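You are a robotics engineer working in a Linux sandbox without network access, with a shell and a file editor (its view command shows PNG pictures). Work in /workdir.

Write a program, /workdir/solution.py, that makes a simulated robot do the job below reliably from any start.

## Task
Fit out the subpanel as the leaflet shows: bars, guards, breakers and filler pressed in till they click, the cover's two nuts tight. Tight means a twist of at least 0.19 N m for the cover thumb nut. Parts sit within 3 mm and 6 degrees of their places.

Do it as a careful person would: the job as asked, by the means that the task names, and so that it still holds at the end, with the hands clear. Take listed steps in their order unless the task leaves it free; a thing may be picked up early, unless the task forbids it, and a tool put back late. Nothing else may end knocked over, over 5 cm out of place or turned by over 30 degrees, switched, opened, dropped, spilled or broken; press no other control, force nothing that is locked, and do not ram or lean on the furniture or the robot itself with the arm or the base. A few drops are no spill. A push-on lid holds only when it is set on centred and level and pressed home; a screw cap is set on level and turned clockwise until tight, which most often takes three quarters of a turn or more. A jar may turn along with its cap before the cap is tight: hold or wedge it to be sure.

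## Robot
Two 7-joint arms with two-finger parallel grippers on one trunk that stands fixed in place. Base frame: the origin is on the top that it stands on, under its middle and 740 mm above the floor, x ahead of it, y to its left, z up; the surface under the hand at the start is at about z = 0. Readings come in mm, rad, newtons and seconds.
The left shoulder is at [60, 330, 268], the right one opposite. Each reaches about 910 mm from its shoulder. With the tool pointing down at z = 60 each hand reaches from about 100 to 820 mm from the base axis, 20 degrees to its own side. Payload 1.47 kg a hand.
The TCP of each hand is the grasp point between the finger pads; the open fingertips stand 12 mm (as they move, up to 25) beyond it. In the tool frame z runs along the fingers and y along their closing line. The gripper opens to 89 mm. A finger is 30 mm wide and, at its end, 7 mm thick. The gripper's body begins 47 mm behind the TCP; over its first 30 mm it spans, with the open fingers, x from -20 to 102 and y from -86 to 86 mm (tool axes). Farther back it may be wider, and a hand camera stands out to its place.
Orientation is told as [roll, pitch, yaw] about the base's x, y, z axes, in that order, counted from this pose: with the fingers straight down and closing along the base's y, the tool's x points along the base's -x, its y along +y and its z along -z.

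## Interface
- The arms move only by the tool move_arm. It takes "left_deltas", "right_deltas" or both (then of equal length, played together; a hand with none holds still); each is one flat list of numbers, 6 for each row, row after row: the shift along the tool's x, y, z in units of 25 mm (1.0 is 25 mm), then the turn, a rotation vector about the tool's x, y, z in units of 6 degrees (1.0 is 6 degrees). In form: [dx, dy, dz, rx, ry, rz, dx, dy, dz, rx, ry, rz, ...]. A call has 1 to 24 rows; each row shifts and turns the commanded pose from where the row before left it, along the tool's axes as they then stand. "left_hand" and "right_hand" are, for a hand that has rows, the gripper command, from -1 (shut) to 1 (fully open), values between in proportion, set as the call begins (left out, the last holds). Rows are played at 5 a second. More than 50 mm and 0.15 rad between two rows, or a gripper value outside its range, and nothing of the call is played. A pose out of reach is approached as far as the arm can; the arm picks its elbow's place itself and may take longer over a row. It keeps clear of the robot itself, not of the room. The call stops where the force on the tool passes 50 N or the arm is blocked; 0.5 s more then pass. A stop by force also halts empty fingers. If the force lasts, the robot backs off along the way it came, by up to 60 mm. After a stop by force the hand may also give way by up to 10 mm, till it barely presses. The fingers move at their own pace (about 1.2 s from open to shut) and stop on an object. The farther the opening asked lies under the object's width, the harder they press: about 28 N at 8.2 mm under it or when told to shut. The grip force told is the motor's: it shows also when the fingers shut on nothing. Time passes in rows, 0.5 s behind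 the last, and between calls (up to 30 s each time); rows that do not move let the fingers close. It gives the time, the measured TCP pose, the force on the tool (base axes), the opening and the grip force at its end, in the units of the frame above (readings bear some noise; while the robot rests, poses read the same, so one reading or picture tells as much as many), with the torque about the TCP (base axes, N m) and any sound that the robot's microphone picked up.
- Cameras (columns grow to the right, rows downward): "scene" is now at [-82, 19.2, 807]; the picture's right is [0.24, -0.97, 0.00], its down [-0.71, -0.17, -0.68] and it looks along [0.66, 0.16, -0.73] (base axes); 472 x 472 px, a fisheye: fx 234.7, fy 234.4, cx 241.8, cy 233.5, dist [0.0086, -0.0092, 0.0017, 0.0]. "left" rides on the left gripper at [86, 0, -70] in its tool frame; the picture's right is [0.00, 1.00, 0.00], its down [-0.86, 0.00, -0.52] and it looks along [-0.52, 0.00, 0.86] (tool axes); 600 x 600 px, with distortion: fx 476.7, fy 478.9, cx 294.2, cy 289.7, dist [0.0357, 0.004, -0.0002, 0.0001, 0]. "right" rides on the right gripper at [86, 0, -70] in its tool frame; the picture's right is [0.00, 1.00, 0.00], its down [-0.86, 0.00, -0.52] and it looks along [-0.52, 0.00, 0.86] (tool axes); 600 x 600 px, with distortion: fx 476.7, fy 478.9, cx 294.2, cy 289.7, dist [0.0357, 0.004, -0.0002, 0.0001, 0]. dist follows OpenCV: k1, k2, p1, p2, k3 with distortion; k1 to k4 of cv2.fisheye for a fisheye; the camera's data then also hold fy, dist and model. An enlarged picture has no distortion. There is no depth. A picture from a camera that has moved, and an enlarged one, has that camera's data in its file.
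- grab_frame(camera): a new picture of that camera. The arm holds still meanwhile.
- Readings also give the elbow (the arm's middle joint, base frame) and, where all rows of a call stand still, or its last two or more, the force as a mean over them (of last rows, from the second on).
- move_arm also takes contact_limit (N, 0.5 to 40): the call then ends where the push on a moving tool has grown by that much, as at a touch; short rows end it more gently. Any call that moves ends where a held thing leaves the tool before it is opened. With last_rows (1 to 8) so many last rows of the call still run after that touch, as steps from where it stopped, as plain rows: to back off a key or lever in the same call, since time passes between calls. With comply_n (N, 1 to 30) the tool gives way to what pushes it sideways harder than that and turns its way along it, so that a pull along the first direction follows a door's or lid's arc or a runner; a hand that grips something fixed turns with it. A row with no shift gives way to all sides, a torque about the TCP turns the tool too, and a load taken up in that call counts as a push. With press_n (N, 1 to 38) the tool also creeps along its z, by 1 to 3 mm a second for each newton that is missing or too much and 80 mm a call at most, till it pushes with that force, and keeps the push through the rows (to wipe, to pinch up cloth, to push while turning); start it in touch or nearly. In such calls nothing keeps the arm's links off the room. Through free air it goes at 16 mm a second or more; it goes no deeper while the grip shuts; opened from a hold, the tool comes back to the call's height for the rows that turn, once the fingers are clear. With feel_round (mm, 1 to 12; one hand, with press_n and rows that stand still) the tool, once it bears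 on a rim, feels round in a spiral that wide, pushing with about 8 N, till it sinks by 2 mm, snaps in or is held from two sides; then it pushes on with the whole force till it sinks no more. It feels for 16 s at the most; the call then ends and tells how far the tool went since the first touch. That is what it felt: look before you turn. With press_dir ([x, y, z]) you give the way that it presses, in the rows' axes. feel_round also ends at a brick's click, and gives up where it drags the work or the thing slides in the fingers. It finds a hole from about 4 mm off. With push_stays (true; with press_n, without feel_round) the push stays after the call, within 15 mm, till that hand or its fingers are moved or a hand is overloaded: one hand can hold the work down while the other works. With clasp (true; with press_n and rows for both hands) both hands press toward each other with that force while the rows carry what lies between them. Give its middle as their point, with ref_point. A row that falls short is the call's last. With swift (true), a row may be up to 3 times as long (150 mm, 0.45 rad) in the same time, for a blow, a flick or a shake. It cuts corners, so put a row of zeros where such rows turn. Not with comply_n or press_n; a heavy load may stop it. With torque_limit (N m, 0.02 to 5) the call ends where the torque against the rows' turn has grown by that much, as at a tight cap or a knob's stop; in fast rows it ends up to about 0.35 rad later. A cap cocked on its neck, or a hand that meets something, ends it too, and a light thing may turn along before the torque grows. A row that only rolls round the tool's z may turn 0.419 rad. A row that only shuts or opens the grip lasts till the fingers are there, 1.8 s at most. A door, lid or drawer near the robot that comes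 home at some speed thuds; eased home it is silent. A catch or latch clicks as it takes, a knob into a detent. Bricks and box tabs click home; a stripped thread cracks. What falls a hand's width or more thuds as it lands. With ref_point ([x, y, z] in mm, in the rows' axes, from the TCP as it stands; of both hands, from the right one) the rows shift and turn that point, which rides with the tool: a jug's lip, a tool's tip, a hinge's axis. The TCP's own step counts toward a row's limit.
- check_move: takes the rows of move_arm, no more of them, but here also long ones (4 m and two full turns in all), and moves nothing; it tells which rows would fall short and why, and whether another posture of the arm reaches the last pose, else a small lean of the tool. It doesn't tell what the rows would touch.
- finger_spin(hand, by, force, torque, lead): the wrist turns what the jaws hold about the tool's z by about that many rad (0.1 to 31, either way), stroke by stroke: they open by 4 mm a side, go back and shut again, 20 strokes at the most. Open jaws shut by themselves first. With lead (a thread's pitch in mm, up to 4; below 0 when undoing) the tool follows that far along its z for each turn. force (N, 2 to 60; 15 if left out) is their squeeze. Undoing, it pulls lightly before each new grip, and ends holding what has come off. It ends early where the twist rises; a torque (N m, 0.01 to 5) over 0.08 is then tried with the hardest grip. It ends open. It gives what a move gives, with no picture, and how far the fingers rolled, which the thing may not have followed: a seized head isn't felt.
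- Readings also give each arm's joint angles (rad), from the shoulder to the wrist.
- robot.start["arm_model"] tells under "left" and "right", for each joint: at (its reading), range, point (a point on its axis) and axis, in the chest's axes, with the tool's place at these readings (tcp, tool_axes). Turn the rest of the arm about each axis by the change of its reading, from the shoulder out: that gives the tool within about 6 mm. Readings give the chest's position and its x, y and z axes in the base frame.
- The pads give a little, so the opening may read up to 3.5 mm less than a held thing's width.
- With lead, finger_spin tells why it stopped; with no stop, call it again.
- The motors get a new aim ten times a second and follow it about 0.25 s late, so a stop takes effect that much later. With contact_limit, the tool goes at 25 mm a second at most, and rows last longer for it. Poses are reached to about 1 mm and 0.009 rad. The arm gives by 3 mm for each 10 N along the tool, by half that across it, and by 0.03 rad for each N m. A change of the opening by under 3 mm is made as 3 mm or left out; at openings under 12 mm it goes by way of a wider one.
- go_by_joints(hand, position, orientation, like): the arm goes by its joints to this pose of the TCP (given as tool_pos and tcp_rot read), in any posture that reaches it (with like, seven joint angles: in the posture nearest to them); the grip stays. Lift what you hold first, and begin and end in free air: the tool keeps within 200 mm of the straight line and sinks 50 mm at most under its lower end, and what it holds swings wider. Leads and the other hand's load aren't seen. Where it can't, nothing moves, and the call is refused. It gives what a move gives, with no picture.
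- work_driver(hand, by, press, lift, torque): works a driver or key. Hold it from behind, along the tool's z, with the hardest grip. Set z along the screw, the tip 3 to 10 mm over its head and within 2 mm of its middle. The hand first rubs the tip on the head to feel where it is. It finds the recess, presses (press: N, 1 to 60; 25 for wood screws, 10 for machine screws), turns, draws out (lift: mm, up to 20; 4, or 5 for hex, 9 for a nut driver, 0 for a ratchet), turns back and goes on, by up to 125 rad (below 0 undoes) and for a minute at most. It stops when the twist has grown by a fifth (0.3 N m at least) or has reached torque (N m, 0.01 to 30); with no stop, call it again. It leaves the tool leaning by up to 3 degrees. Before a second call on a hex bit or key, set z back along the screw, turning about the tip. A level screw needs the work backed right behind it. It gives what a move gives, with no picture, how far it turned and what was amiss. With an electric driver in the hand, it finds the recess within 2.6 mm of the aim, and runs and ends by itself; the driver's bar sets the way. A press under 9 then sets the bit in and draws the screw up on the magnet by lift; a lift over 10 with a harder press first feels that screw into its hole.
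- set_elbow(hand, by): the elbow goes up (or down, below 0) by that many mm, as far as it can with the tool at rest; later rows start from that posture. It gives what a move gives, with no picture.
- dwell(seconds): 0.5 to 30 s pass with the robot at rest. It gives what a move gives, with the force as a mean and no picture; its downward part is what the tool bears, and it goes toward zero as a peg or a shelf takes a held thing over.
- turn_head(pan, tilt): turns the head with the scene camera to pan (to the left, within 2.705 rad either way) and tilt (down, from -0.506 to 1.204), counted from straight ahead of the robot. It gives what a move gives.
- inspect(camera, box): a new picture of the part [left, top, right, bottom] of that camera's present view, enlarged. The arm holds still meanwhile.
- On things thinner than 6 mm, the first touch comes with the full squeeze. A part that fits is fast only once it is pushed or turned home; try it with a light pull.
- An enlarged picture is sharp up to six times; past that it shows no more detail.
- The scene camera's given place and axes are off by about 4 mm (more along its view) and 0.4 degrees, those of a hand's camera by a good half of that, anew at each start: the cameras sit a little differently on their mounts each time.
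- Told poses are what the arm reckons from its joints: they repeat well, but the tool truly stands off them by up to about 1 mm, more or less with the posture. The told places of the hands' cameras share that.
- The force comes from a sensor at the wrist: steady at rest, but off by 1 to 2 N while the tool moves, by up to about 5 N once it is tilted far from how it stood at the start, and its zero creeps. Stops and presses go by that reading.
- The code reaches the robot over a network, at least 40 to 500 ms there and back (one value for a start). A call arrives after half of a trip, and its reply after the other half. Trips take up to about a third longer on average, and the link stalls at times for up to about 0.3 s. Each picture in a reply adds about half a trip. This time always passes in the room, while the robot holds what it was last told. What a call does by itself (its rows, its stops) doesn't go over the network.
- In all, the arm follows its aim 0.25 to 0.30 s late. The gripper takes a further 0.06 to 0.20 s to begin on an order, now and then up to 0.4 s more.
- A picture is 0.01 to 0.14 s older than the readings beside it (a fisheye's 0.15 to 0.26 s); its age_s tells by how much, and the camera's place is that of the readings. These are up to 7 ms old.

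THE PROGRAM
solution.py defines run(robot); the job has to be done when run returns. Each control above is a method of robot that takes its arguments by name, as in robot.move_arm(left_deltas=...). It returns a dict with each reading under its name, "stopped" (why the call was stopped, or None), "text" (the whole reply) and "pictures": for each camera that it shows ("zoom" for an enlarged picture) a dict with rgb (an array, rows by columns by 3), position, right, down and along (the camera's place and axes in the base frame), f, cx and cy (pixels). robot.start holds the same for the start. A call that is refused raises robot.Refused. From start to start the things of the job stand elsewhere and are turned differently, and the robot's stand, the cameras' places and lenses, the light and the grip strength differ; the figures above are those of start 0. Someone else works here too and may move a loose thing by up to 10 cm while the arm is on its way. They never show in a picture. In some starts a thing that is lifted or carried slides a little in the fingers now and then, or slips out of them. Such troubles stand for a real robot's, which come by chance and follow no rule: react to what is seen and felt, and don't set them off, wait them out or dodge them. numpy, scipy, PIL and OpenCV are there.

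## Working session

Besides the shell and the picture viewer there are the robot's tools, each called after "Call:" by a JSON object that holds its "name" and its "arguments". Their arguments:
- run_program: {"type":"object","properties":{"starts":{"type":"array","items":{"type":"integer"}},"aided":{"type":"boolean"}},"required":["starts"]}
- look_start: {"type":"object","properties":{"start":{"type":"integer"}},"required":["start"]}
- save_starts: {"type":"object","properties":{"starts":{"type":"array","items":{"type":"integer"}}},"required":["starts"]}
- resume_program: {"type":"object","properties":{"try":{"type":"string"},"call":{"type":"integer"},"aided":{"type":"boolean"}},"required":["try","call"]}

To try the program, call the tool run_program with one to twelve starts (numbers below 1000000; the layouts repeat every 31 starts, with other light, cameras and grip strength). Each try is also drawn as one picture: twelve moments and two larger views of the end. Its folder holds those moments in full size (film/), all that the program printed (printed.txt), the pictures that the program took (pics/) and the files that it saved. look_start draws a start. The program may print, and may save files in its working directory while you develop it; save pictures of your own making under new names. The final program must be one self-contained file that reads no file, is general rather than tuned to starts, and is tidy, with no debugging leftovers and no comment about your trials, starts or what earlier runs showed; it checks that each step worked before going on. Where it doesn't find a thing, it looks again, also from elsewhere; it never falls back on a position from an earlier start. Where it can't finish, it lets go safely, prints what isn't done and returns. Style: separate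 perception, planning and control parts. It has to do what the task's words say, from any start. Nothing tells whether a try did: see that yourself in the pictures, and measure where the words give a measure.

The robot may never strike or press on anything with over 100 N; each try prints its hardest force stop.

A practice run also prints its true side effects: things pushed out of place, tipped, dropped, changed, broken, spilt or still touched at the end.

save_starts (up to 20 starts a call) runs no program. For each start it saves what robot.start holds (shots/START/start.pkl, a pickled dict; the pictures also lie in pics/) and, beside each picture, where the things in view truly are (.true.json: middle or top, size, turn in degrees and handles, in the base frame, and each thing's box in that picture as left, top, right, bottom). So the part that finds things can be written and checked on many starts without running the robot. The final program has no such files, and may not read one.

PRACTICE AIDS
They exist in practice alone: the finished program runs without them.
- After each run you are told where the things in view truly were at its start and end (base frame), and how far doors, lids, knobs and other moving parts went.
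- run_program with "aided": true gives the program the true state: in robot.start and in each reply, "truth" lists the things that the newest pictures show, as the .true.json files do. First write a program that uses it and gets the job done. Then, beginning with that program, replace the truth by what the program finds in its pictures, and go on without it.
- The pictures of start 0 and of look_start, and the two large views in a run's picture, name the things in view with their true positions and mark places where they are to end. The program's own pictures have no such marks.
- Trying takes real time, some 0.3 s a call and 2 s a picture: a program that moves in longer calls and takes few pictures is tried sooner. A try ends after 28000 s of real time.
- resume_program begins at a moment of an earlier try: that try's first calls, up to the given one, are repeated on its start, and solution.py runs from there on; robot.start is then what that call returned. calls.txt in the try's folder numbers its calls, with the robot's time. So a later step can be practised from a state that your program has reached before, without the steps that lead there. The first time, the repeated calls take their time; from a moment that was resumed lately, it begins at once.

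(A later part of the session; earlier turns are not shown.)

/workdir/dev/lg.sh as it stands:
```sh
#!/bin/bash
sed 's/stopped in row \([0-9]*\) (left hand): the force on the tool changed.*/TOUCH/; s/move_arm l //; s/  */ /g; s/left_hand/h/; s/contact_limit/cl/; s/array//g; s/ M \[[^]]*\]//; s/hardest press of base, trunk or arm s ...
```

View /tmp/m.png

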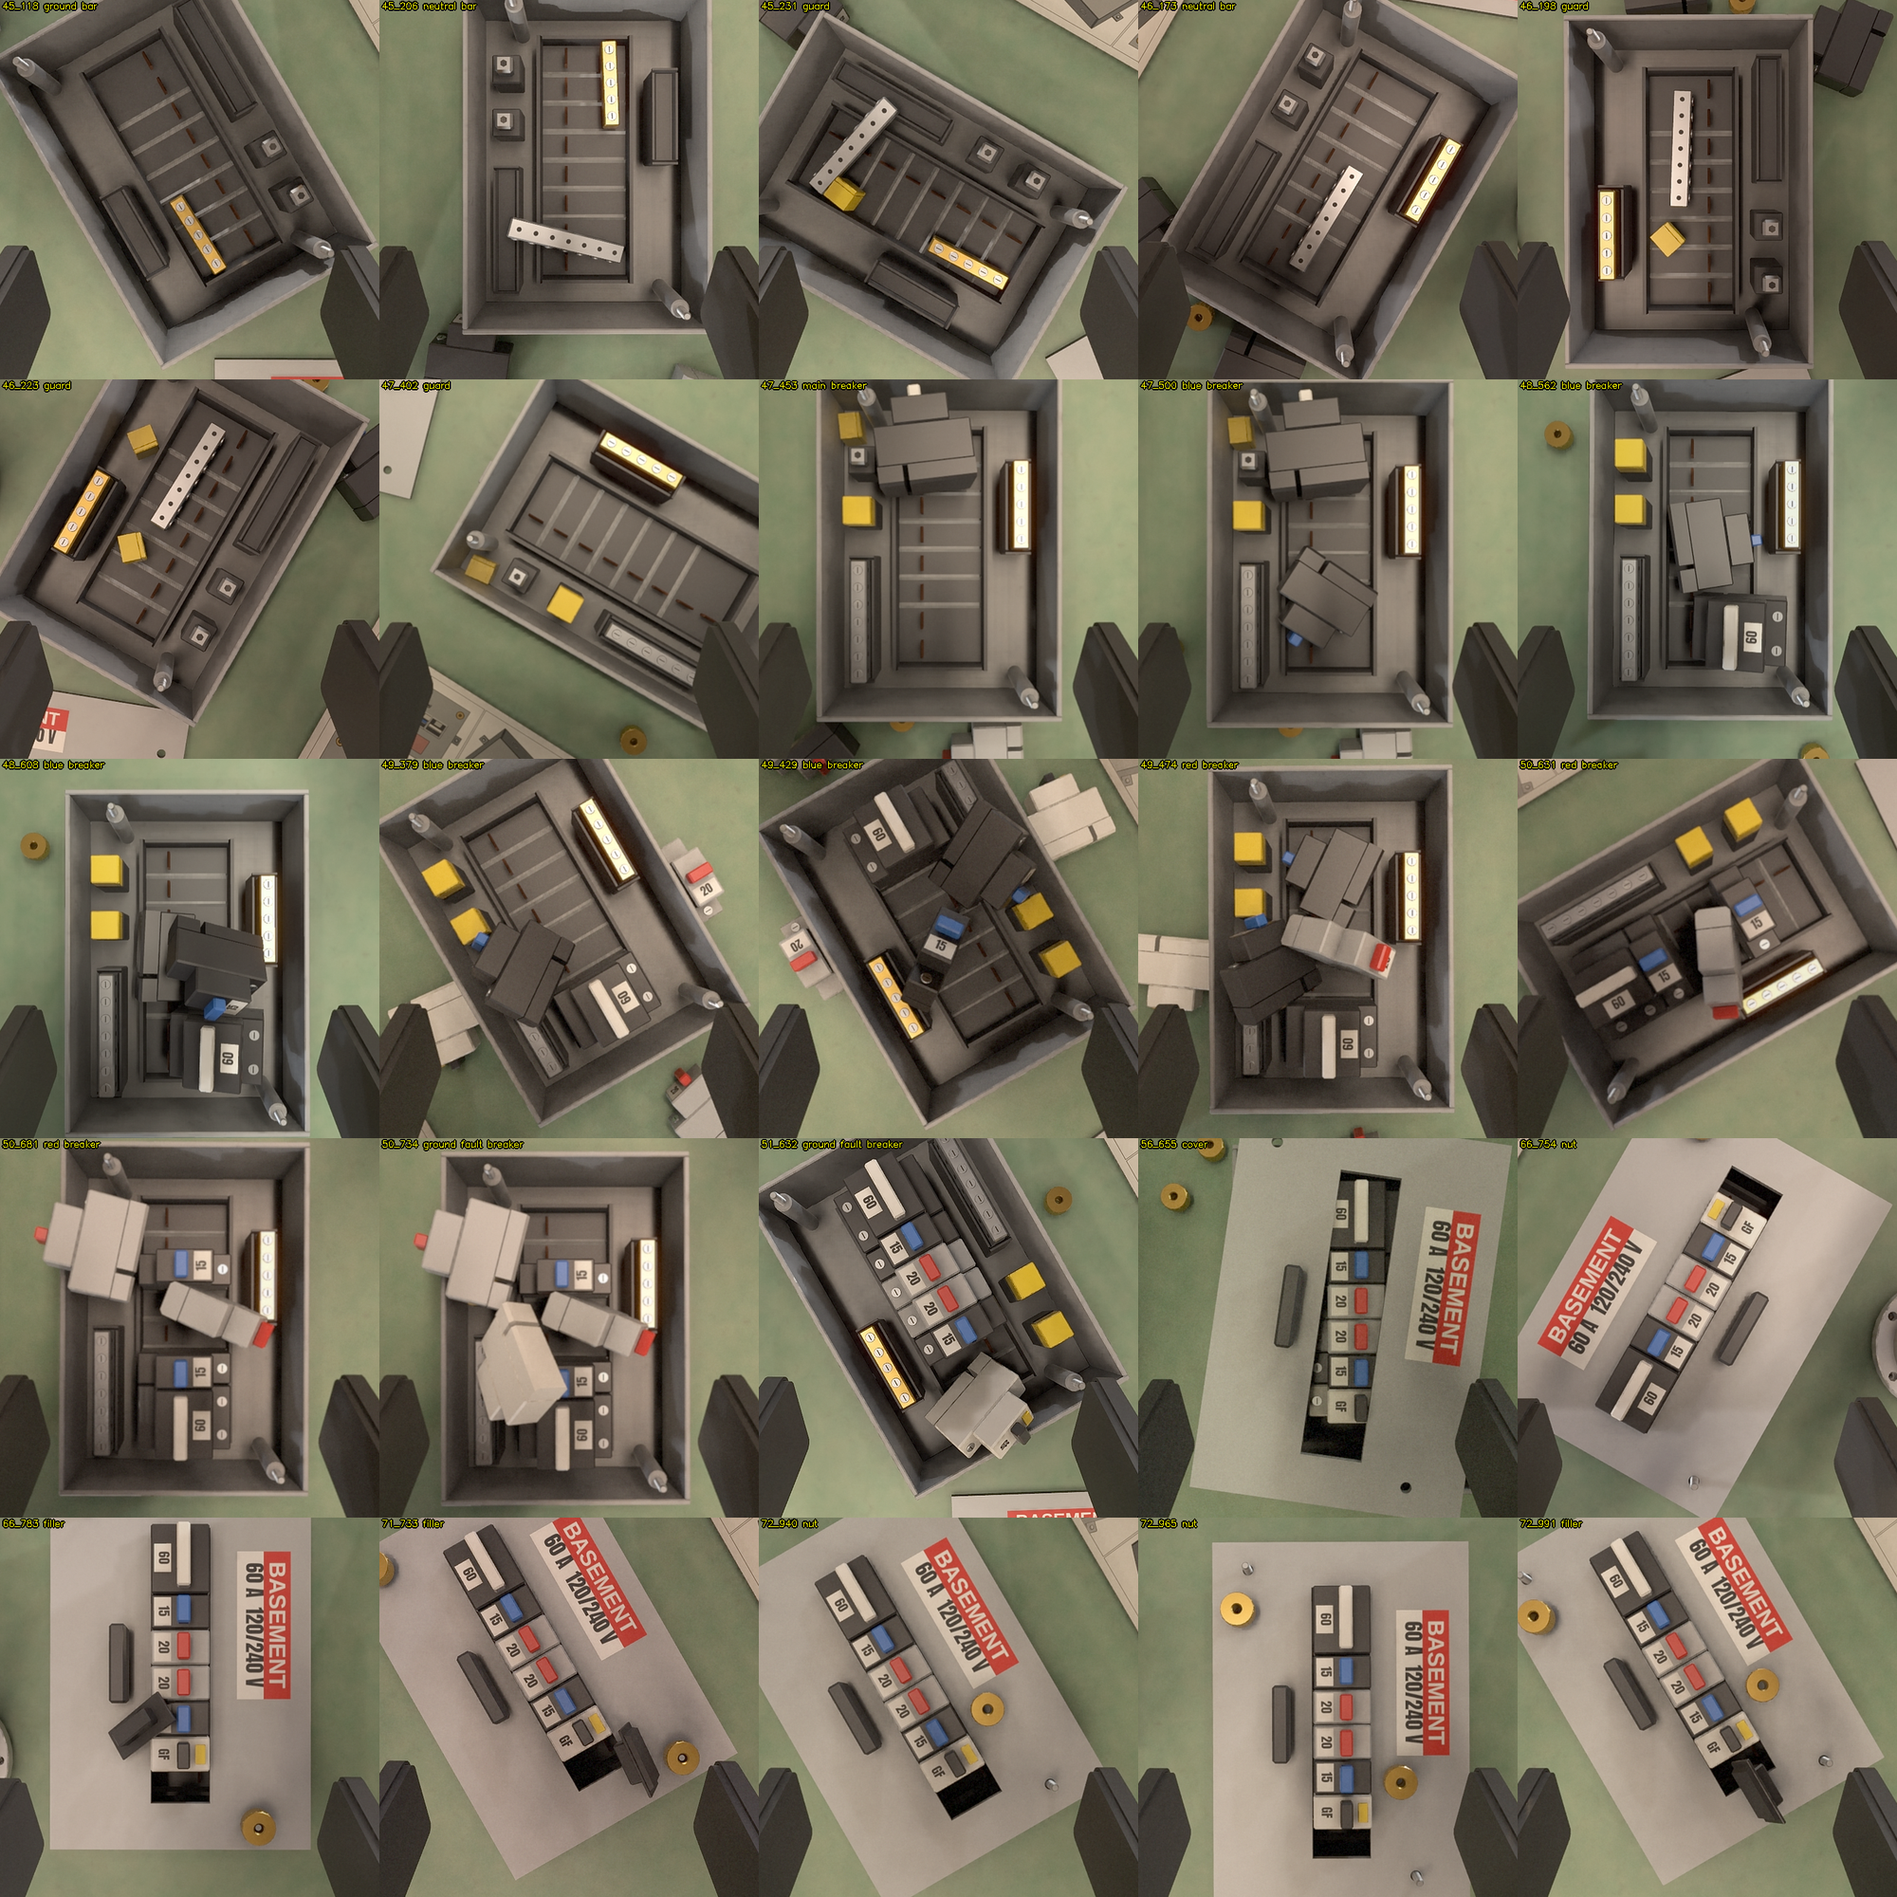

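```bash
cd /workdir; ctx(){ dev/lg.sh 034_start$1 | grep -v "identify\|REFUSED" | grep -B$3 -A$4 -m${5:-1} "$2" | sed 's/\[\([0-9]*\) \([0-9]*s\) [0-9]*\]/\1 \2/; s/; the hand.*//' | cut -c1-200; echo ------; }; ctx 45 "slipped" 5 6; ctx 48 "slipped" 6 4 2; ctx 50 "slipped" 5 6 2; ctx 72 "bay 3: the part slipped" 5 5; ctx 49 "snap" 0 0 1; dev/lg.sh 034_start49 | sed -n '/MOVE neutral bar left.*final/,/STEP left/p' | cut -c1-200
```

```text
180 396s {'cl': 8} p [610.8 664.4 69.1] F [-3.9 -2.6 1.5] w 29.9 
181 397s {'h': -0.98} p [610.9 664.4 69.3] F [-3.9 -2.6 1.6] w 13.3 
182 400s {} p [610.3 664.7 193.3] F [-4.1 -2.7 1. ] w 0.0 stopped in row 6 : the held thing left the tool
182 400s MISS [-0.55 -0.13 -6.51] F [-4.1 -2.7 1. ] clock: 399.8 | left_tool_pos: [610.3, 664.7, 193.3] | left_tcp_rot: [0.698, 1.571, -2.959] | left_ft_force: [-4.1, -2.7, 1.0] | left_torque: [0.1, 0
183 401s {'h': -0.98} p [610.3 664.7 193.4] F [-4.1 -2.8 1.4] w 0.0 
183 401s PRINT neutral bar: the part slipped out of the fingers
184 405s {'h': 1.0} p [610.3 664.7 193.4] F [-4.2 -2.8 1.4] w 88.7 
188 407s reviewed [610.3 664.7 193.3] [('neutral bar', 2, ([631.67, 652.87, 50. ]))] [('neutral bar', [632.0, 652.0, 50.0], 90)]
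188 407s STEP neutral bar
190 407s MOVE neutral bar left from [631.67 652.87 50. ] r2 final lean 90>0 w 13/27 to [396.87 220.4 37. ]
191 416s {'h': -0.39} p [577.8 683.5 235.5] F [-1.6 -1.4 0.1] w 27.2 
194 420s {'cl': 8} p [611.5 664.4 125.1] F [-3.9 -2.6 1.2] w 27.2 
------
343 646s pregrasp main breaker [ 0.17 -2.96 1.27 0.13 0.13 0.28] sup 0.75 seen 177
343 646s pregrasp main breaker [-0.02 0.02 0.04 0.05 0.05 -0.01] sup 0.66 seen 178
345 650s {'cl': 8} p [583.9 297. 71.3] F [-0.2 0.9 0.1] w 55.6 
346 651s {'h': -0.33} p [584.1 297. 71.6] F [0.1 1.4 0.4] w 42.0 
348 658s go_by_joints l {} p [315.1 -85.6 202.7] F [0.1 1.2 0.1] w 29.6 {'heard': 'thud'} stopped : the held thing left the tool
349 659s {'h': -0.33} p [315.2 -85.5 202.6] F [0.1 1. 0.3] w 29.6 
349 659s PRINT main breaker in bay 1: the part slipped out of the fingers
350 663s {'h': 1.0} p [315.2 -85.5 202.5] F [0.3 1.1 0.2] w 88.4 
352 664s reviewed [315.1 -85.6 202.7] [] [('neutral bar', [396.0, -80.0, 44.0], 0), ('ground bar', [264.0, -175.0, 44.0], 0), ('lug guard', [396.0, -170.0, 48.0], 0), ('main breaker', [307.0, -75.0, 6
352 664s STEP main breaker in bay 1
354 672s MISS [-1.6 -1.1 -0.7] F [-0.3 1.1 -0.5] 
--
535 1065s pregrasp blue breaker [ 0. 0.16 0.26 -0.01 0.03 -0.01] sup 0.68 seen 143
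537 1068s {'cl': 8} p [566.9 190.2 71.6] F [ 0.1 0.7 -0.3] w 55.6 
538 1070s {'h': -0.33} p [566.9 190.2 71.8] F [-0.1 1. 0.1] w 42.0 
539 1072s {} p [567.2 189.9 152.8] F [-0.3 0.6 -0.4] w 29.6 stopped in row 4 : the held thing left the tool
539 1072s MISS [ -0.34 -0.39 -49.05] F [-0.3 0.6 -0.4] clock: 1071.8 | left_tool_pos: [567.2, 189.9, 152.8] | left_tcp_rot: [0.002, 0.0, -1.562] | left_ft_force: [-0.3, 0.6, -0.4] | left_torque: [-0.1
540 1073s {'h': -0.33} p [567.4 189.8 152.6] F [ 0. 0.6 -0.1] w 29.6 
540 1073s PRINT blue breaker in bay 3: the part slipped out of the fingers
541 1076s {'h': 1.0} p [567.4 189.8 152.6] F [-0.1 0.4 0.2] w 88.4 
545 1078s reviewed [567.2 189.9 152.8] [('blue breaker', 0, ([565.02, 184.8 , 36.5 ]))] [('blue-handled breaker', [566.0, 186.0, 37.0], 0)]
545 1078s STEP blue breaker in bay 3
547 1078s MOVE blue breaker left from [565.02 184.8 36.5 ] r0 final lean 0>0 w 42/56 to [ 329.69 -101.82 19. ]
------
428 715s {'cl': 8} p [599.6 203.1 71.1] F [-1.2 -1.1 0.4] w 56.4 
429 716s {'h': -0.33} p [599.6 203.1 71.3] F [-1.5 -1.2 0.5] w 41.9 
430 719s {} p [599.5 203.5 196. ] F [-1.2 -1.4 0.1] w 30.4 stopped in row 6 : the held thing left the tool
430 719s MISS [-0.48 0.39 -5.22] F [-1.2 -1.4 0.1] 
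431 720s {'h': -0.33} p [599.7 203.4 195.9] F [-0.9 -1.2 0.2] w 30.4 
431 720s PRINT blue breaker in bay 6: the part slipped out of the fingers
432 724s {'h': 1.0} p [599.7 203.3 195.9] F [-0.9 -1. -0.1] w 88.7 
440 726s reviewed [599.5 203.5 196. ] [('blue breaker', 1, ([616.71, 186.73, 12. ]))] [('blue-handled breaker', [617.0, 187.0, 12.0], 90)]
440 726s STEP blue breaker in bay 6
442 726s MOVE blue breaker left from [616.71 186.73 12. ] r1 rest 1 lean 0>0 w 72/86 to [666.25 188.39 12. ]
446 746s {'cl': 8} p [615.9 194. 47. ] F [-1.2 -0.9 0.3] w 88.7 
447 746s pregrasp blue breaker [ 0.08 0.33 1.54 0.05 -0.02 -0.07] sup 0.65 seen 129
--
585 963s {'cl': 8} p [489.2 207.4 71.8] F [-0.9 -1.1 0.1] w 55.5 
586 964s {'h': -0.33} p [489.1 207.3 71.8] F [-1.4 -1. 0.1] w 41.9 
587 966s {} p [488.6 207.3 168.9] F [-1.3 -1. 0. ] w 29.4 stopped in row 5 : the held thing left the tool
587 966s MISS [ -0.59 -0.01 -32.93] F [-1.3 -1. 0. ] clock: 966.3 | left_tool_pos: [488.6, 207.3, 168.9] | left_tcp_rot: [-0.001, 0.0, -1.835] | left_ft_force: [-1.3, -1.0, 0.0] | left_torque: [0.18, 
588 967s {'h': -0.33} p [488.7 207.3 169.1] F [-1.2 -1. -0.3] w 29.4 
588 967s PRINT red breaker in bay 4: the part slipped out of the fingers
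589 970s {'h': 1.0} p [488.8 207.3 169. ] F [-1.1 -1.1 -0.2] w 88.3 
593 972s reviewed [488.6 207.3 168.9] [('nut', 0, ([544.54, 281.8 , 7. ])), ('red breaker', 2, ([497.73, 247.67, 12. ]))] [('red-handled breaker', [497.0, 248.0, 12.0], 90), ('cover thumb nut', [545.0
593 972s STEP red breaker in bay 4
595 972s MOVE red breaker left from [497.73 247.67 12. ] r2 rest 0 lean -23>67 w 72/86 to [488. 204. 0.]
598 982s {'cl': 8} p [497.2 243.4 52.7] F [-1. -1.2 -0.2] w 88.3 
599 982s pregrasp red breaker [ 0.24 0.92 1.51 0.1 -0.03 0.05] sup 0.66 seen 134
------
625 1128s pregrasp blue breaker [-0.1 0.11 0.24 0. 0.03 -0.03] sup 0.70 seen 143
627 1131s {'cl': 8} p [325.5 766.7 71.4] F [-0.5 0.8 -0.4] w 55.6 
628 1133s {'h': -0.33} p [325.4 766.7 71.6] F [-0.7 0.2 0.6] w 42.1 
629 1135s {} p [325.3 767.3 162.2] F [-0.5 1. -0.6] w 29.6 stopped in row 4 : the held thing left the tool
630 1136s {'h': -0.33} p [325.3 767.4 162.2] F [-0.6 0.8 -0.6] w 29.6 
630 1136s PRINT blue breaker in bay 3: the part slipped out of the fingers
631 1140s {'h': 1.0} p [325.3 767.3 162.1] F [-0.5 0.9 -0.5] w 88.9 
634 1141s reviewed [325.3 767.3 162.2] [('red breaker', 1, ([449.89, 738.75, 12. ])), ('blue breaker', 1, ([426.98, 841.35, 12. ])), ('nut', 0, ([320.89, 870.88, 7. ])), ('blue breaker', 2, ([252.78, 
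634 1141s STEP blue breaker in bay 3
636 1141s MOVE blue breaker left from [252.78 833.53 12. ] r2 rest 0 lean -23>67 w 72/86 to [296. 780. 0.]
639 1151s {'cl': 8} p [256.5 831.4 52.6] F [-0.9 0.6 -0.4] w 88.9 
------
137 330s {} p [262.9 -74.7 75.2] F [-1.4 3.5 20.4] w 0.0 {'heard': 'snap'} 
------
[162 374s 1307] MOVE neutral bar left from [616. 348. 50.] r2 final lean 90>0 w 13/27 to [395.05 20.22 37. ]
[169 392s 1366] {'cl': 8} p [599.9 364.5 125.5] F [-1.9 -1.6 -3.9] w 30.0 
[170 392s 1373] pregrasp neutral bar [-0.34 3.43 -0.81 -0.11 0.08 1.22] sup 0.52 seen 54
[170 392s 1373] pregrasp neutral bar [ 0.62 -0.68 -0.19 -0.07 0.08 -0.13] sup 0.61 seen 35
[172 398s 1394] {'cl': 8} p [599.2 367.5 69. ] F [-1.7 -1.4 -3.8] w 30.0 
[173 400s 1401] {'h': -0.98} p [599.1 367.4 69.2] F [-1.9 -1.6 -3.5] w 13.3 
[178 413s 1470] {'cl': 8} p [395.3 0.1 92.2] F [-0.4 -0.1 -0.4] w 12.9 
[179 413s 1474] in hand neutral bar [-0. -0.44 -0.03 -0.16 0.53 -0.35] sup 0.73 seen 81 [0.1 0.07 0.28]
[179 413s 1474] box fit [ 0.46 -1.03 0.34 -3.15 0.1 -0.42] sup 0.73 seen 469
[182 419s 1503] {'cl': 4} p [395. -0.5 70. ] F [-1.4 0.3 -1.7] w 12.9 {'heard': 'snap'} TOUCH
[182 419s 1503] TOUCH True [-0.16 0.34 4.18] True
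[184 422s 1513] {'h': -0.57} p [395.2 -0.6 70.7] F [-0.1 0. 0. ] w 19.4 
[185 424s 1518] STEP left guard
```

```bash
cd /workdir; wc -l src/*; ls dev; cat src/a_geometry.py src/b_models.py
```

```text
   177 src/a_geometry.py
   211 src/b_models.py
   184 src/c_matching.py
   425 src/d_scene.py
    77 src/e_kinematics.py
   435 src/f_planner.py
   206 src/g_control.py
   184 src/h_scout.py
   189 src/i_handling.py
    98 src/j_job.py
  2186 total
base.py
build.py
carry.py
data.py
dev_list.py
dev_list2.py
dimfit.py
drops.py
ed.py
exp1.py
exp10.py
exp11.py
exp12.py
exp12_full.py
exp2.py
exp3.py
exp4.py
exp5.py
exp6.py
exp7.py
exp8.py
exp9.py
hook.py
ids.py
kin.py
lg.sh
lib.py
mock.py
mockall.sh
mont.py
pic.py
sweep.py
t_detect.py
t_hand.py
t_leaf.py
t_plan.py
t_why.py
tri.py
x_ctl.py
xbuild.sh
import contextlib
import functools
import itertools
import math
from collections import Counter, namedtuple

import cv2
import numpy as np
from scipy.spatial import ConvexHull
from scipy.spatial.transform import Rotation

# =============================================================================
# Geometry: millimetres and radians; a pose is a 4 x 4 matrix
# =============================================================================

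X, Y, Z = np.eye(3)
DEG = math.pi / 180


def pose(position=(0, 0, 0), rotation=np.eye(3)):
    T = np.eye(4)
    T[:3, :3], T[:3, 3] = rotation, position
    return T


def shift(x=0.0, y=0.0, z=0.0):
    return pose((x, y, z))


def turn(axis, angle):
    return pose(rotation=Rotation.from_rotvec(np.multiply(axis, angle)).as_matrix())


def flat(x, y, yaw):
    c, s = math.cos(yaw), math.sin(yaw)
    return np.array([[c, -s, 0, x], [s, c, 0, y], [0, 0, 1, 0], [0, 0, 0, 1]])


def nudge(v):
    """The pose of a shift and a rotation vector, six numbers."""
    return pose(v[:3], Rotation.from_rotvec(v[3:6]).as_matrix())


def inverse(T):
    return pose(-T[:3, :3].T @ T[:3, 3], T[:3, :3].T)


def apply(T, points):
    return np.asarray(points, float) @ T[:3, :3].T + T[:3, 3]


def apply_each(poses, points):
    """The points under each of several poses."""
    return points @ poses[:, :3, :3].transpose(0, 2, 1) + poses[:, None, :3, 3]


def raised(T, by):
    return shift(z=by) @ T


def rotvec(T):
    return Rotation.from_matrix(T[:3, :3]).as_rotvec()


def norm(v):
    return np.linalg.norm(v, axis=-1)


def unit(v):
    return v / np.maximum(norm(v), 1e-9)[..., None]


def wrap(angle):
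    return (angle + math.pi) % (2 * math.pi) - math.pi


def heading(v):
    return math.atan2(v[1], v[0])


def block(x, y, z, bevel=0.0):
    """Corners of a block given by three ranges, with all its edges bevelled."""
    spans = np.sort(np.array([x, y, z], float), axis=1)
    middle, half = spans.mean(1), np.diff(spans)[:, 0] / 2
    signs = np.array(list(itertools.product((-1, 1), repeat=3)))
    if not bevel:
        return middle + signs * half
    return np.vstack([middle + signs * (half - bevel * (1 - axis)) for axis in np.eye(3)])


def extrude(axis, span, outline):
    """Corners of a prism along x (0) or y (1); the outline is in the other of them and z."""
    return np.array([(a, b, z) if axis == 0 else (b, a, z) for a in span for b, z in outline], float)


def lathe(x, y, outline, sides=16):
    """Corners of an upright round body; the outline is in radius and height."""
    angles = np.arange(sides) * 2 * math.pi / sides
    return np.array([(x + r * math.cos(a), y + r * math.sin(a), z) for r, z in outline for a in angles])


def surface(solids, spacing):
    """Points spread over these solids' faces, their corners among them."""
    points = list(solids)
    for a, b, c in np.vstack([solid[ConvexHull(solid).simplices] for solid in solids]):
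        count = math.ceil(1.5 * max(norm(b - a), norm(c - a), norm(c - b)) / spacing)
        weights = np.mgrid[:count + 1, :count + 1].reshape(2, -1).T / count
        points.append(a + weights[weights.sum(1) <= 1] @ [b - a, c - a])
    points = np.vstack(points)
    return points[np.unique(np.floor(points / spacing), axis=0, return_index=True)[1]]


class Shape:
    """A union of convex solids, with its edges cut into short pieces for matching."""

    def __init__(self, solids, piece=8.0, marks=()):
        self.solids = [np.asarray(s, float) for s in solids]
        faces = [self._faces(s) for s in self.solids]
        most = max(map(len, faces))
        self.faces = np.array([np.vstack([f, np.repeat(f[:1], most - len(f), 0)]) for f in faces])
        self.corners = np.vstack(self.solids)
        self.low, self.high = self.corners.min(0), self.corners.max(0)
        edges = [e for s, f in zip(self.solids, faces) for e in self._edges(s, f)]
        edges += [(np.array(a, float), np.array(b, float), n, n) for a, b, n in marks]
        pieces = []
        for number, (a, b, n1, n2) in enumerate(edges):
            count = math.ceil(norm(b - a) / piece)
            for k in range(count):
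                pieces.append((a + (b - a) * (k + 0.5) / count, (b - a) / (2 * count), n1, n2, [number] * 3))
        pieces = np.array(pieces)
        middle, _, n1, n2, _ = pieces.transpose(1, 0, 2)
        seam = (self.holds(middle + 0.2 * (n1 - n2)) | self.holds(middle + 0.2 * (n2 - n1))) & ~self.holds(middle + 0.2 * (n1 + n2))
        self.middle, self.half, self.normal1, self.normal2, self.edge = pieces[~seam | (norm(n1 - n2) < 1e-6)].transpose(1, 0, 2)
        bend = (self.normal1 * self.normal2).sum(1)
        self.smooth = (bend > math.cos(25 * DEG)) & (bend < 0.9999)

    @staticmethod
    def _faces(corners):
        equations = ConvexHull(corners).equations
        return equations[np.unique(equations.round(4), axis=0, return_index=True)[1]]

    @staticmethod
    def _edges(corners, faces):
        on = np.abs(corners @ faces[:, :3].T + faces[:, 3]) < 1e-3
        for i, j in zip(*np.nonzero(np.triu(on.T.astype(int) @ on, 1) >= 2)):
            ends = corners[on[:, i] & on[:, j]]
            along = ends @ np.cross(faces[i, :3], faces[j, :3])
            a, b = ends[along.argmin()], ends[along.argmax()]
            if norm(b - a) > 1.7:
                yield a, b, faces[i, :3], faces[j, :3]

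    def holds(self, points, grow=0.0):
        """Which points lie in the shape."""
        inside = np.zeros(points.shape[:-1], bool)
        for faces in self.faces:
            inside |= (points @ faces[:, :3].T + faces[:, 3] < grow).all(-1)
        return inside

    def hides(self, eye, points, grow=-0.15):
        """Which points lie in or behind the shape, seen from the eye (both in its frame)."""
        hidden = np.zeros(len(points), bool)
        for faces in self.faces:
            depth = faces[:, :3] @ eye + faces[:, 3] - grow
            slope = (points - eye) @ faces[:, :3].T
            cross = -depth / np.where(np.abs(slope) < 1e-9, 1e-9, slope)
            enter = np.where(slope <= -1e-9, cross, 0).max(1)
            leave = np.where(slope > -1e-9, cross, 1).min(1)
            hidden |= np.maximum(enter, 0) < np.minimum(leave, 1)
        return hidden

    def visible(self, eye):
        """Indices of the edge pieces that are seen from the eye."""
        sight = unit(eye - self.middle)
        front1, front2 = (sight * self.normal1).sum(1) > 0, (sight * self.normal2).sum(1) > 0
        index = np.nonzero(np.where(self.smooth, front1 ^ front2, front1 | front2))[0]
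        return index[~self.hides(eye, self.middle[index])]



# =============================================================================
# Models: the subpanel, its parts, the leaflet's steps and the gripper.
# The box's x runs to the robot's right and its y away from the robot.
# =============================================================================

SIDES = (-1, 1)


def span(half, middle=0.0):
    return middle - half, middle + half


def ring(middle, radius, normal, sides=10):
    """The rim of a hole, as lines drawn on a face."""
    spoke = radius * np.roll(normal, 1)
    points = [middle + apply(turn(normal, 2 * math.pi * k / sides), spoke) for k in range(sides)]
    return [(points[k - 1], points[k], normal) for k in range(sides)]


class Kind:
    """A sort of thing: how it looks, how it can lie, and between which faces it can be pinched.

    painted: (paint, solid) pairs.
    ups: those of its axes that can point up when it lies still; so many of the first are the usual ones.
    repeat: how often it looks the same in a full turn about its z.
    pinches: (axis, block): the block's two faces across that axis take the fingers.
    flips: axes about which half a turn leaves its outline nearly the same.
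    """

    def __init__(self, name, painted, ups=(Z,), usual=1, repeat=1, pinches=(), flips=(), marks=(), piece=6.0):
        self.name, self.usual, self.repeat, self.pinches = name, usual, repeat, pinches
        self.paints = [paint for paint, _ in painted]
        self.shape = Shape([solid for _, solid in painted], piece, marks)
        self.middle = (self.shape.low + self.shape.high) / 2
        self.radius = norm(self.shape.corners - self.middle).max()
        self.twins = [turn(Z, 2 * math.pi * k / repeat) for k in range(repeat)]
        self.flips = [pose(self.middle) @ turn(axis, math.pi) @ pose(-self.middle) for axis in flips]
        self.rests = [self.grounded(turn(X, math.pi) if up[2] < 0 else turn(np.cross(up, Z), math.pi / 2)) for up in ups]

    def grounded(self, T):
        """A pose turned like this one, in which the thing lies on the table over the origin."""
        middle = apply(T, self.middle)
        return shift(-middle[0], -middle[1], -apply(T, self.shape.corners)[:, 2].min()) @ T

    def rest_of(self, T):
        """The number of the rest that a thing in this pose is nearest to."""
        return int(np.argmax([max((T @ twin)[2, :3] @ rest[2, :3] for twin in self.twins) for rest in self.rests]))


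def breaker(name, half, body, handle, button=False):
    foot = [(-half, 14), (half, 14)] + [(s * (half - inset), z) for s in SIDES for inset, z in ((0, 2.5), (2.3, 0))]
    casing, nose = block(span(half), span(36), (14, 44), 1.2), block(span(half), span(21), (44, 64), 1.2)
    lever = block(span(half - 3), (-2, 7), (64, 73), 1.2)
    painted = [(body, extrude(1, (-36, 13.8), foot)), (body, extrude(1, (18.2, 36), foot)),
               (body, casing), (body, nose), (handle, lever)]
    if button:
        painted.append(("button", block(span(5), (9.5, 17.5), (64, 67), 0.6)))
    whole = block(span(half), span(36), (0, 44))
    pinches = [(1, whole), (1, nose), (0, whole), (0, block(span(half), span(21), (0, 64)))]
    pinches += [(2, block(span(half - 2), ys, (0, top))) for ys, top in (((-21, -2), 64), ((-2, 7), 73), ((-36, -22), 44), ((22, 36), 44))]
    return Kind(name, painted, (Z, X, -X, Y, -Y), 3, 1, pinches, [Z])


def bar(name, screws, paint):
    body, places = block(span(7 * screws + 1), span(6.5), (0, 16), 1.2), 14 * np.arange(screws) - 7 * (screws - 1)
    heads = [lathe(x, 0, [(3.9, 16), (3.9, 16.9)], 10) for x in places]
    holes = [line for x in places for s in SIDES for line in ring((x, s * 6.5, 8), 2.1, s * Y, 8)]
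    return Kind(name, [(paint, solid) for solid in [body] + heads], (Z, Y, X, -Z), 2, 2, [(axis, body) for axis in range(3)], [X], holes)


def tray(x, y, inner, floor, top, wall, lead, deep):
    """A holder on its pedestal: four walls, each with a sloping lead-in."""
    def section(middle, half, s):
        return [(middle + s * (half + out), z) for out, z in ((0, floor), (wall, floor), (wall, top), (lead, top), (0, top - deep))]
    solids = [block(span(inner[0] + wall, x), span(inner[1] + wall, y), (4, floor), 1)]
    for s in SIDES:
        solids += [extrude(0, span(inner[0], x), section(y, inner[1], s)),
                   extrude(1, span(inner[1] + wall, y), section(x, inner[0], s))]
    return solids


def bay(number):
    return (number - 4.5) * 25.4


RIM, PLATE = 66.0, 4.0  # the height of the box, and the thickness of its cover
HOLDERS, LUGS, STUDS = [(35, -66), (-60, 66)], [(30, 66), (75, 66)], [(116, 56), (-116, -70)]


def box():
    solids = [block(span(131), span(91), (0, 4))]
    for s in SIDES:
        solids += [block(span(135), (s * 91, s * 95), (0, RIM + 0.3)), block((s * 131, s * 135), span(91), (0, RIM + 0.3)),
                   block((s * 135, s * 157), span(11), (0, 3))]
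    solids += tray(0, 0, (101.9, 36.6), 19, 30, 5, 2, 3)
    solids += [extrude(1, span(36.6), [(bay(k + 0.5) + dx, z) for dx, z in ((-2.45, 19), (2.45, 19), (0, 21.6))]) for k in range(2, 8)]
    solids += [extrude(0, span(7, bay(k)), [(14.75, 19), (17.25, 19), (17.25, 28), (16, 31), (14.75, 28)]) for k in range(1, 9)]
    for (x, y), half in zip(HOLDERS, (36.5, 50.5)):
        solids += tray(x, y, (half, 7), 37, 41, 3.5, 1.8, 2)
    for x, y in LUGS:
        solids += [block(span(12, x), span(12, y), (4, 39), 1),
                   np.vstack([block(span(a, x), span(b, y), (39, top)) for a, b, top in ((7, 5, 51), (5, 7, 51), (5, 5, 53))])]
    for x, y in STUDS:
        solids += [lathe(x, y, [(7, 4), (7, RIM)]), lathe(x, y, [(3, RIM), (3, 82), (2, 83)])]
    return Kind("box", [("steel", solid) for solid in solids], piece=7.93)


def cover():
    plate = [block(span(137), (s * 22.2, s * 97), (0, PLATE)) for s in SIDES]
    plate += [block((s * 103, s * 137), span(22.2), (0, PLATE)) for s in SIDES]
    handle = block(span(28), (-50, -38), (PLATE - 2, 22), 2)
    marks = [line for x, y in STUDS for line in ring((x, y, PLATE), 4, Z, 12)]
    return Kind("cover", [("grey", solid) for solid in plate] + [("dark", handle)], pinches=[(1, handle)], marks=marks, piece=9.0)


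def guard():
    walls = [block(span(11), (s * 7.4, s * 11), (0, 15)) for s in SIDES] + [block((s * 7.4, s * 11), span(7.4), (0, 15)) for s in SIDES]
    painted = [("yellow", solid) for solid in walls + [block(span(11), span(11), (15, 19), 0.9)]]
    return Kind("guard", painted, (Z, X, -Z), 1, 4, [(axis, block(span(11), span(11), (0, 19))) for axis in (0, 1)], piece=5.0)


def nut():
    painted = [("brass", lathe(0, 0, [(12, 4.5), (12, 14)], 24)), ("brass", lathe(0, 0, [(7.7, 0), (7.7, 4.5)], 20))]
    pinches = [(1, block(span(4), span(12), (4.5, 14))), (2, block(span(6), span(6), (0, 14)))]
    return Kind("nut", painted, (Z, X, -Z), 1, 36, pinches, marks=ring((0, 0, 0), 4, -Z) + ring((0, 0, 14), 4, Z))


def filler():
    plug, handle = block(span(10.5), span(21.6), (0, 6)), block(span(6), span(16), (8, 18), 1.2)
    painted = [("dark", plug), ("dark", block(span(12), span(26), (6, 8))), ("dark", handle)]
    pinches = [(axis, solid) for axis in (0, 1) for solid in (handle, block(span(12), span(26), (4, 10)))]
    return Kind("filler", painted, (Z, X, -Z), 1, 2, pinches, piece=5.0)


BOX, COVER, GUARD, NUT, FILLER = box(), cover(), guard(), nut(), filler()
GROUND_BAR, NEUTRAL_BAR = BARS = bar("ground bar", 5, "brass"), bar("neutral bar", 7, "silver")
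MAIN = breaker("main breaker", 25, "dark", "white")
BLUE = breaker("blue breaker", 12, "dark", "blue")
RED = breaker("red breaker", 12, "grey", "red")
FAULT = breaker("ground fault breaker", 12, "white", "dark", button=True)
SLIM_BREAKERS = [BLUE, RED, FAULT]  # these differ in little but their colours
BREAKERS = [MAIN] + SLIM_BREAKERS
LEAFLET = Kind("leaflet", [("white", extrude(0, span(210), [(-96, 0), (-93, 0), (57, 265), (60, 265)])),
                           ("grey", block(span(210), (-92, 96), (0, 3)))], piece=20.0)
COLUMN = Kind("arm's foot", [("white", lathe(0, 0, [(64, 0), (64, 12)])), ("white", lathe(0, 0, [(50, 12), (50, 330)])),
                             ("white", block((-112, -50), span(22), (15, 70)))], piece=50.0)
MAST = Kind("mast", [("grey", lathe(0, 0, [(51, 0), (51, 50)])), ("dark", block((-70, 78), span(27), (50, 130))),
                     ("dark", np.vstack([lathe(-5, 0, [(24, 130)]), lathe(-85, 0, [(24, 850)])]))], piece=100.0)
PARTS = [GROUND_BAR, NEUTRAL_BAR, GUARD, MAIN, BLUE, RED, FAULT, NUT, FILLER]

WIDEST = 89.0
CAMERA = pose((86, 0, -70), turn(Y, -0.5434)[:3, :3] @ turn(Z, math.pi / 2)[:3, :3])  # in the tool's frame
PAD = 15.5  # half the width of a finger


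def fingertip(width):
    """How far the fingertips stand beyond the TCP at this opening."""
    return math.sqrt(55 ** 2 - (width / 2 - 8.9) ** 2) - 29.5


def fingers(width):
    tip, inner = fingertip(width), width / 2
    solids = []
    for s in SIDES:
        solids += [block(span(PAD), (s * inner, s * (inner + 7)), (tip - 42, tip)),
                   block(span(8.5), (s * (inner + 7), s * (inner + 13)), (tip - 46, tip - 10))]
    return solids


def hand(width):
    """The gripper behind its fingers, with its camera."""
    tip, inner = fingertip(width), width / 2
    link = [(inner + 5, tip - 42), (inner + 16, tip - 42), (inner + 38, tip - 65), (inner + 48, tip - 76), (inner + 36, tip - 86), (inner, tip - 70)]
    camera = block((73, 117), span(14), (-100, -62))
    return [extrude(0, span(12), [(s * y, z) for y, z in link]) for s in SIDES] + [
        np.vstack([block(span(22), span(50), (-60, -47)), block(span(38), span(45), (-150, -130))]),
        block((-58, -32), span(16), (-120, -82)), camera, np.vstack([block((80, 95), span(8), (-100, -85)), block((30, 40), span(8), (-135, -120))])]


def about_pads(T):
    """A motion about the middle of the pads, in the tool's frame."""
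    return shift(z=15) @ T @ shift(z=-15)


def hanging(position, yaw, lean=0.0):
    """A tool pose with the camera toward yaw; lean tips the fingers toward the camera's side."""
    return pose(position) @ turn(Z, yaw) @ turn(X, math.pi) @ turn(Y, lean)


Grip = namedtuple("Grip", "tool width")  # the tool's pose in the thing's frame, and the thing's width there
Step = namedtuple("Step", "name kind seat grips aside", defaults=[0])  # aside: 1 if its only neighbour is on its left


def from_above(width, tip, places, yaws=(0, math.pi)):
    """Grips with the fingertips at this height of a part, which leave them room at its seat."""
    return [Grip(hanging((x, y, tip + fingertip(width)), yaw), width) for x, y in places for yaw in yaws]


def leaflet_steps():
    along_bar = from_above(13, 6, [(x, 0) for x in (0, -10, 10, -20, 20)])
    steps = [Step(kind.name, kind, shift(*at, 37), along_bar) for kind, at in zip(BARS, HOLDERS)]
    steps += [Step(f"{which} guard", GUARD, shift(*at, 39), from_above(22, 5, [(0, 0)], (math.pi / 2, -math.pi / 2)))
              for which, at in zip(("left", "right"), LUGS)]
    steps += [Step(f"{kind.name} in bay {int(n)}", kind, shift(bay(n), 0, 19), from_above(42, 46, [(5 * aside, 0)]), aside)
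              for kind, n, aside in ((MAIN, 1.5, 0), (BLUE, 3, 1), (BLUE, 6, 0), (RED, 4, 1), (RED, 5, 0), (FAULT, 7, 1))]
    steps += [Step(COVER.name, COVER, shift(z=RIM), from_above(12, 6.5, [(0, -44)]))]
    steps += [Step(f"{which} nut", NUT, shift(*at, RIM + PLATE), from_above(24, 3.5, [(0, 0)], np.arange(4) * math.pi / 2))
              for which, at in zip(("far", "near"), STUDS)]
    return steps + [Step(FILLER.name, FILLER, shift(bay(8), 0, RIM), from_above(32, 9.5, [(4.5, 0)]), 1)]
```

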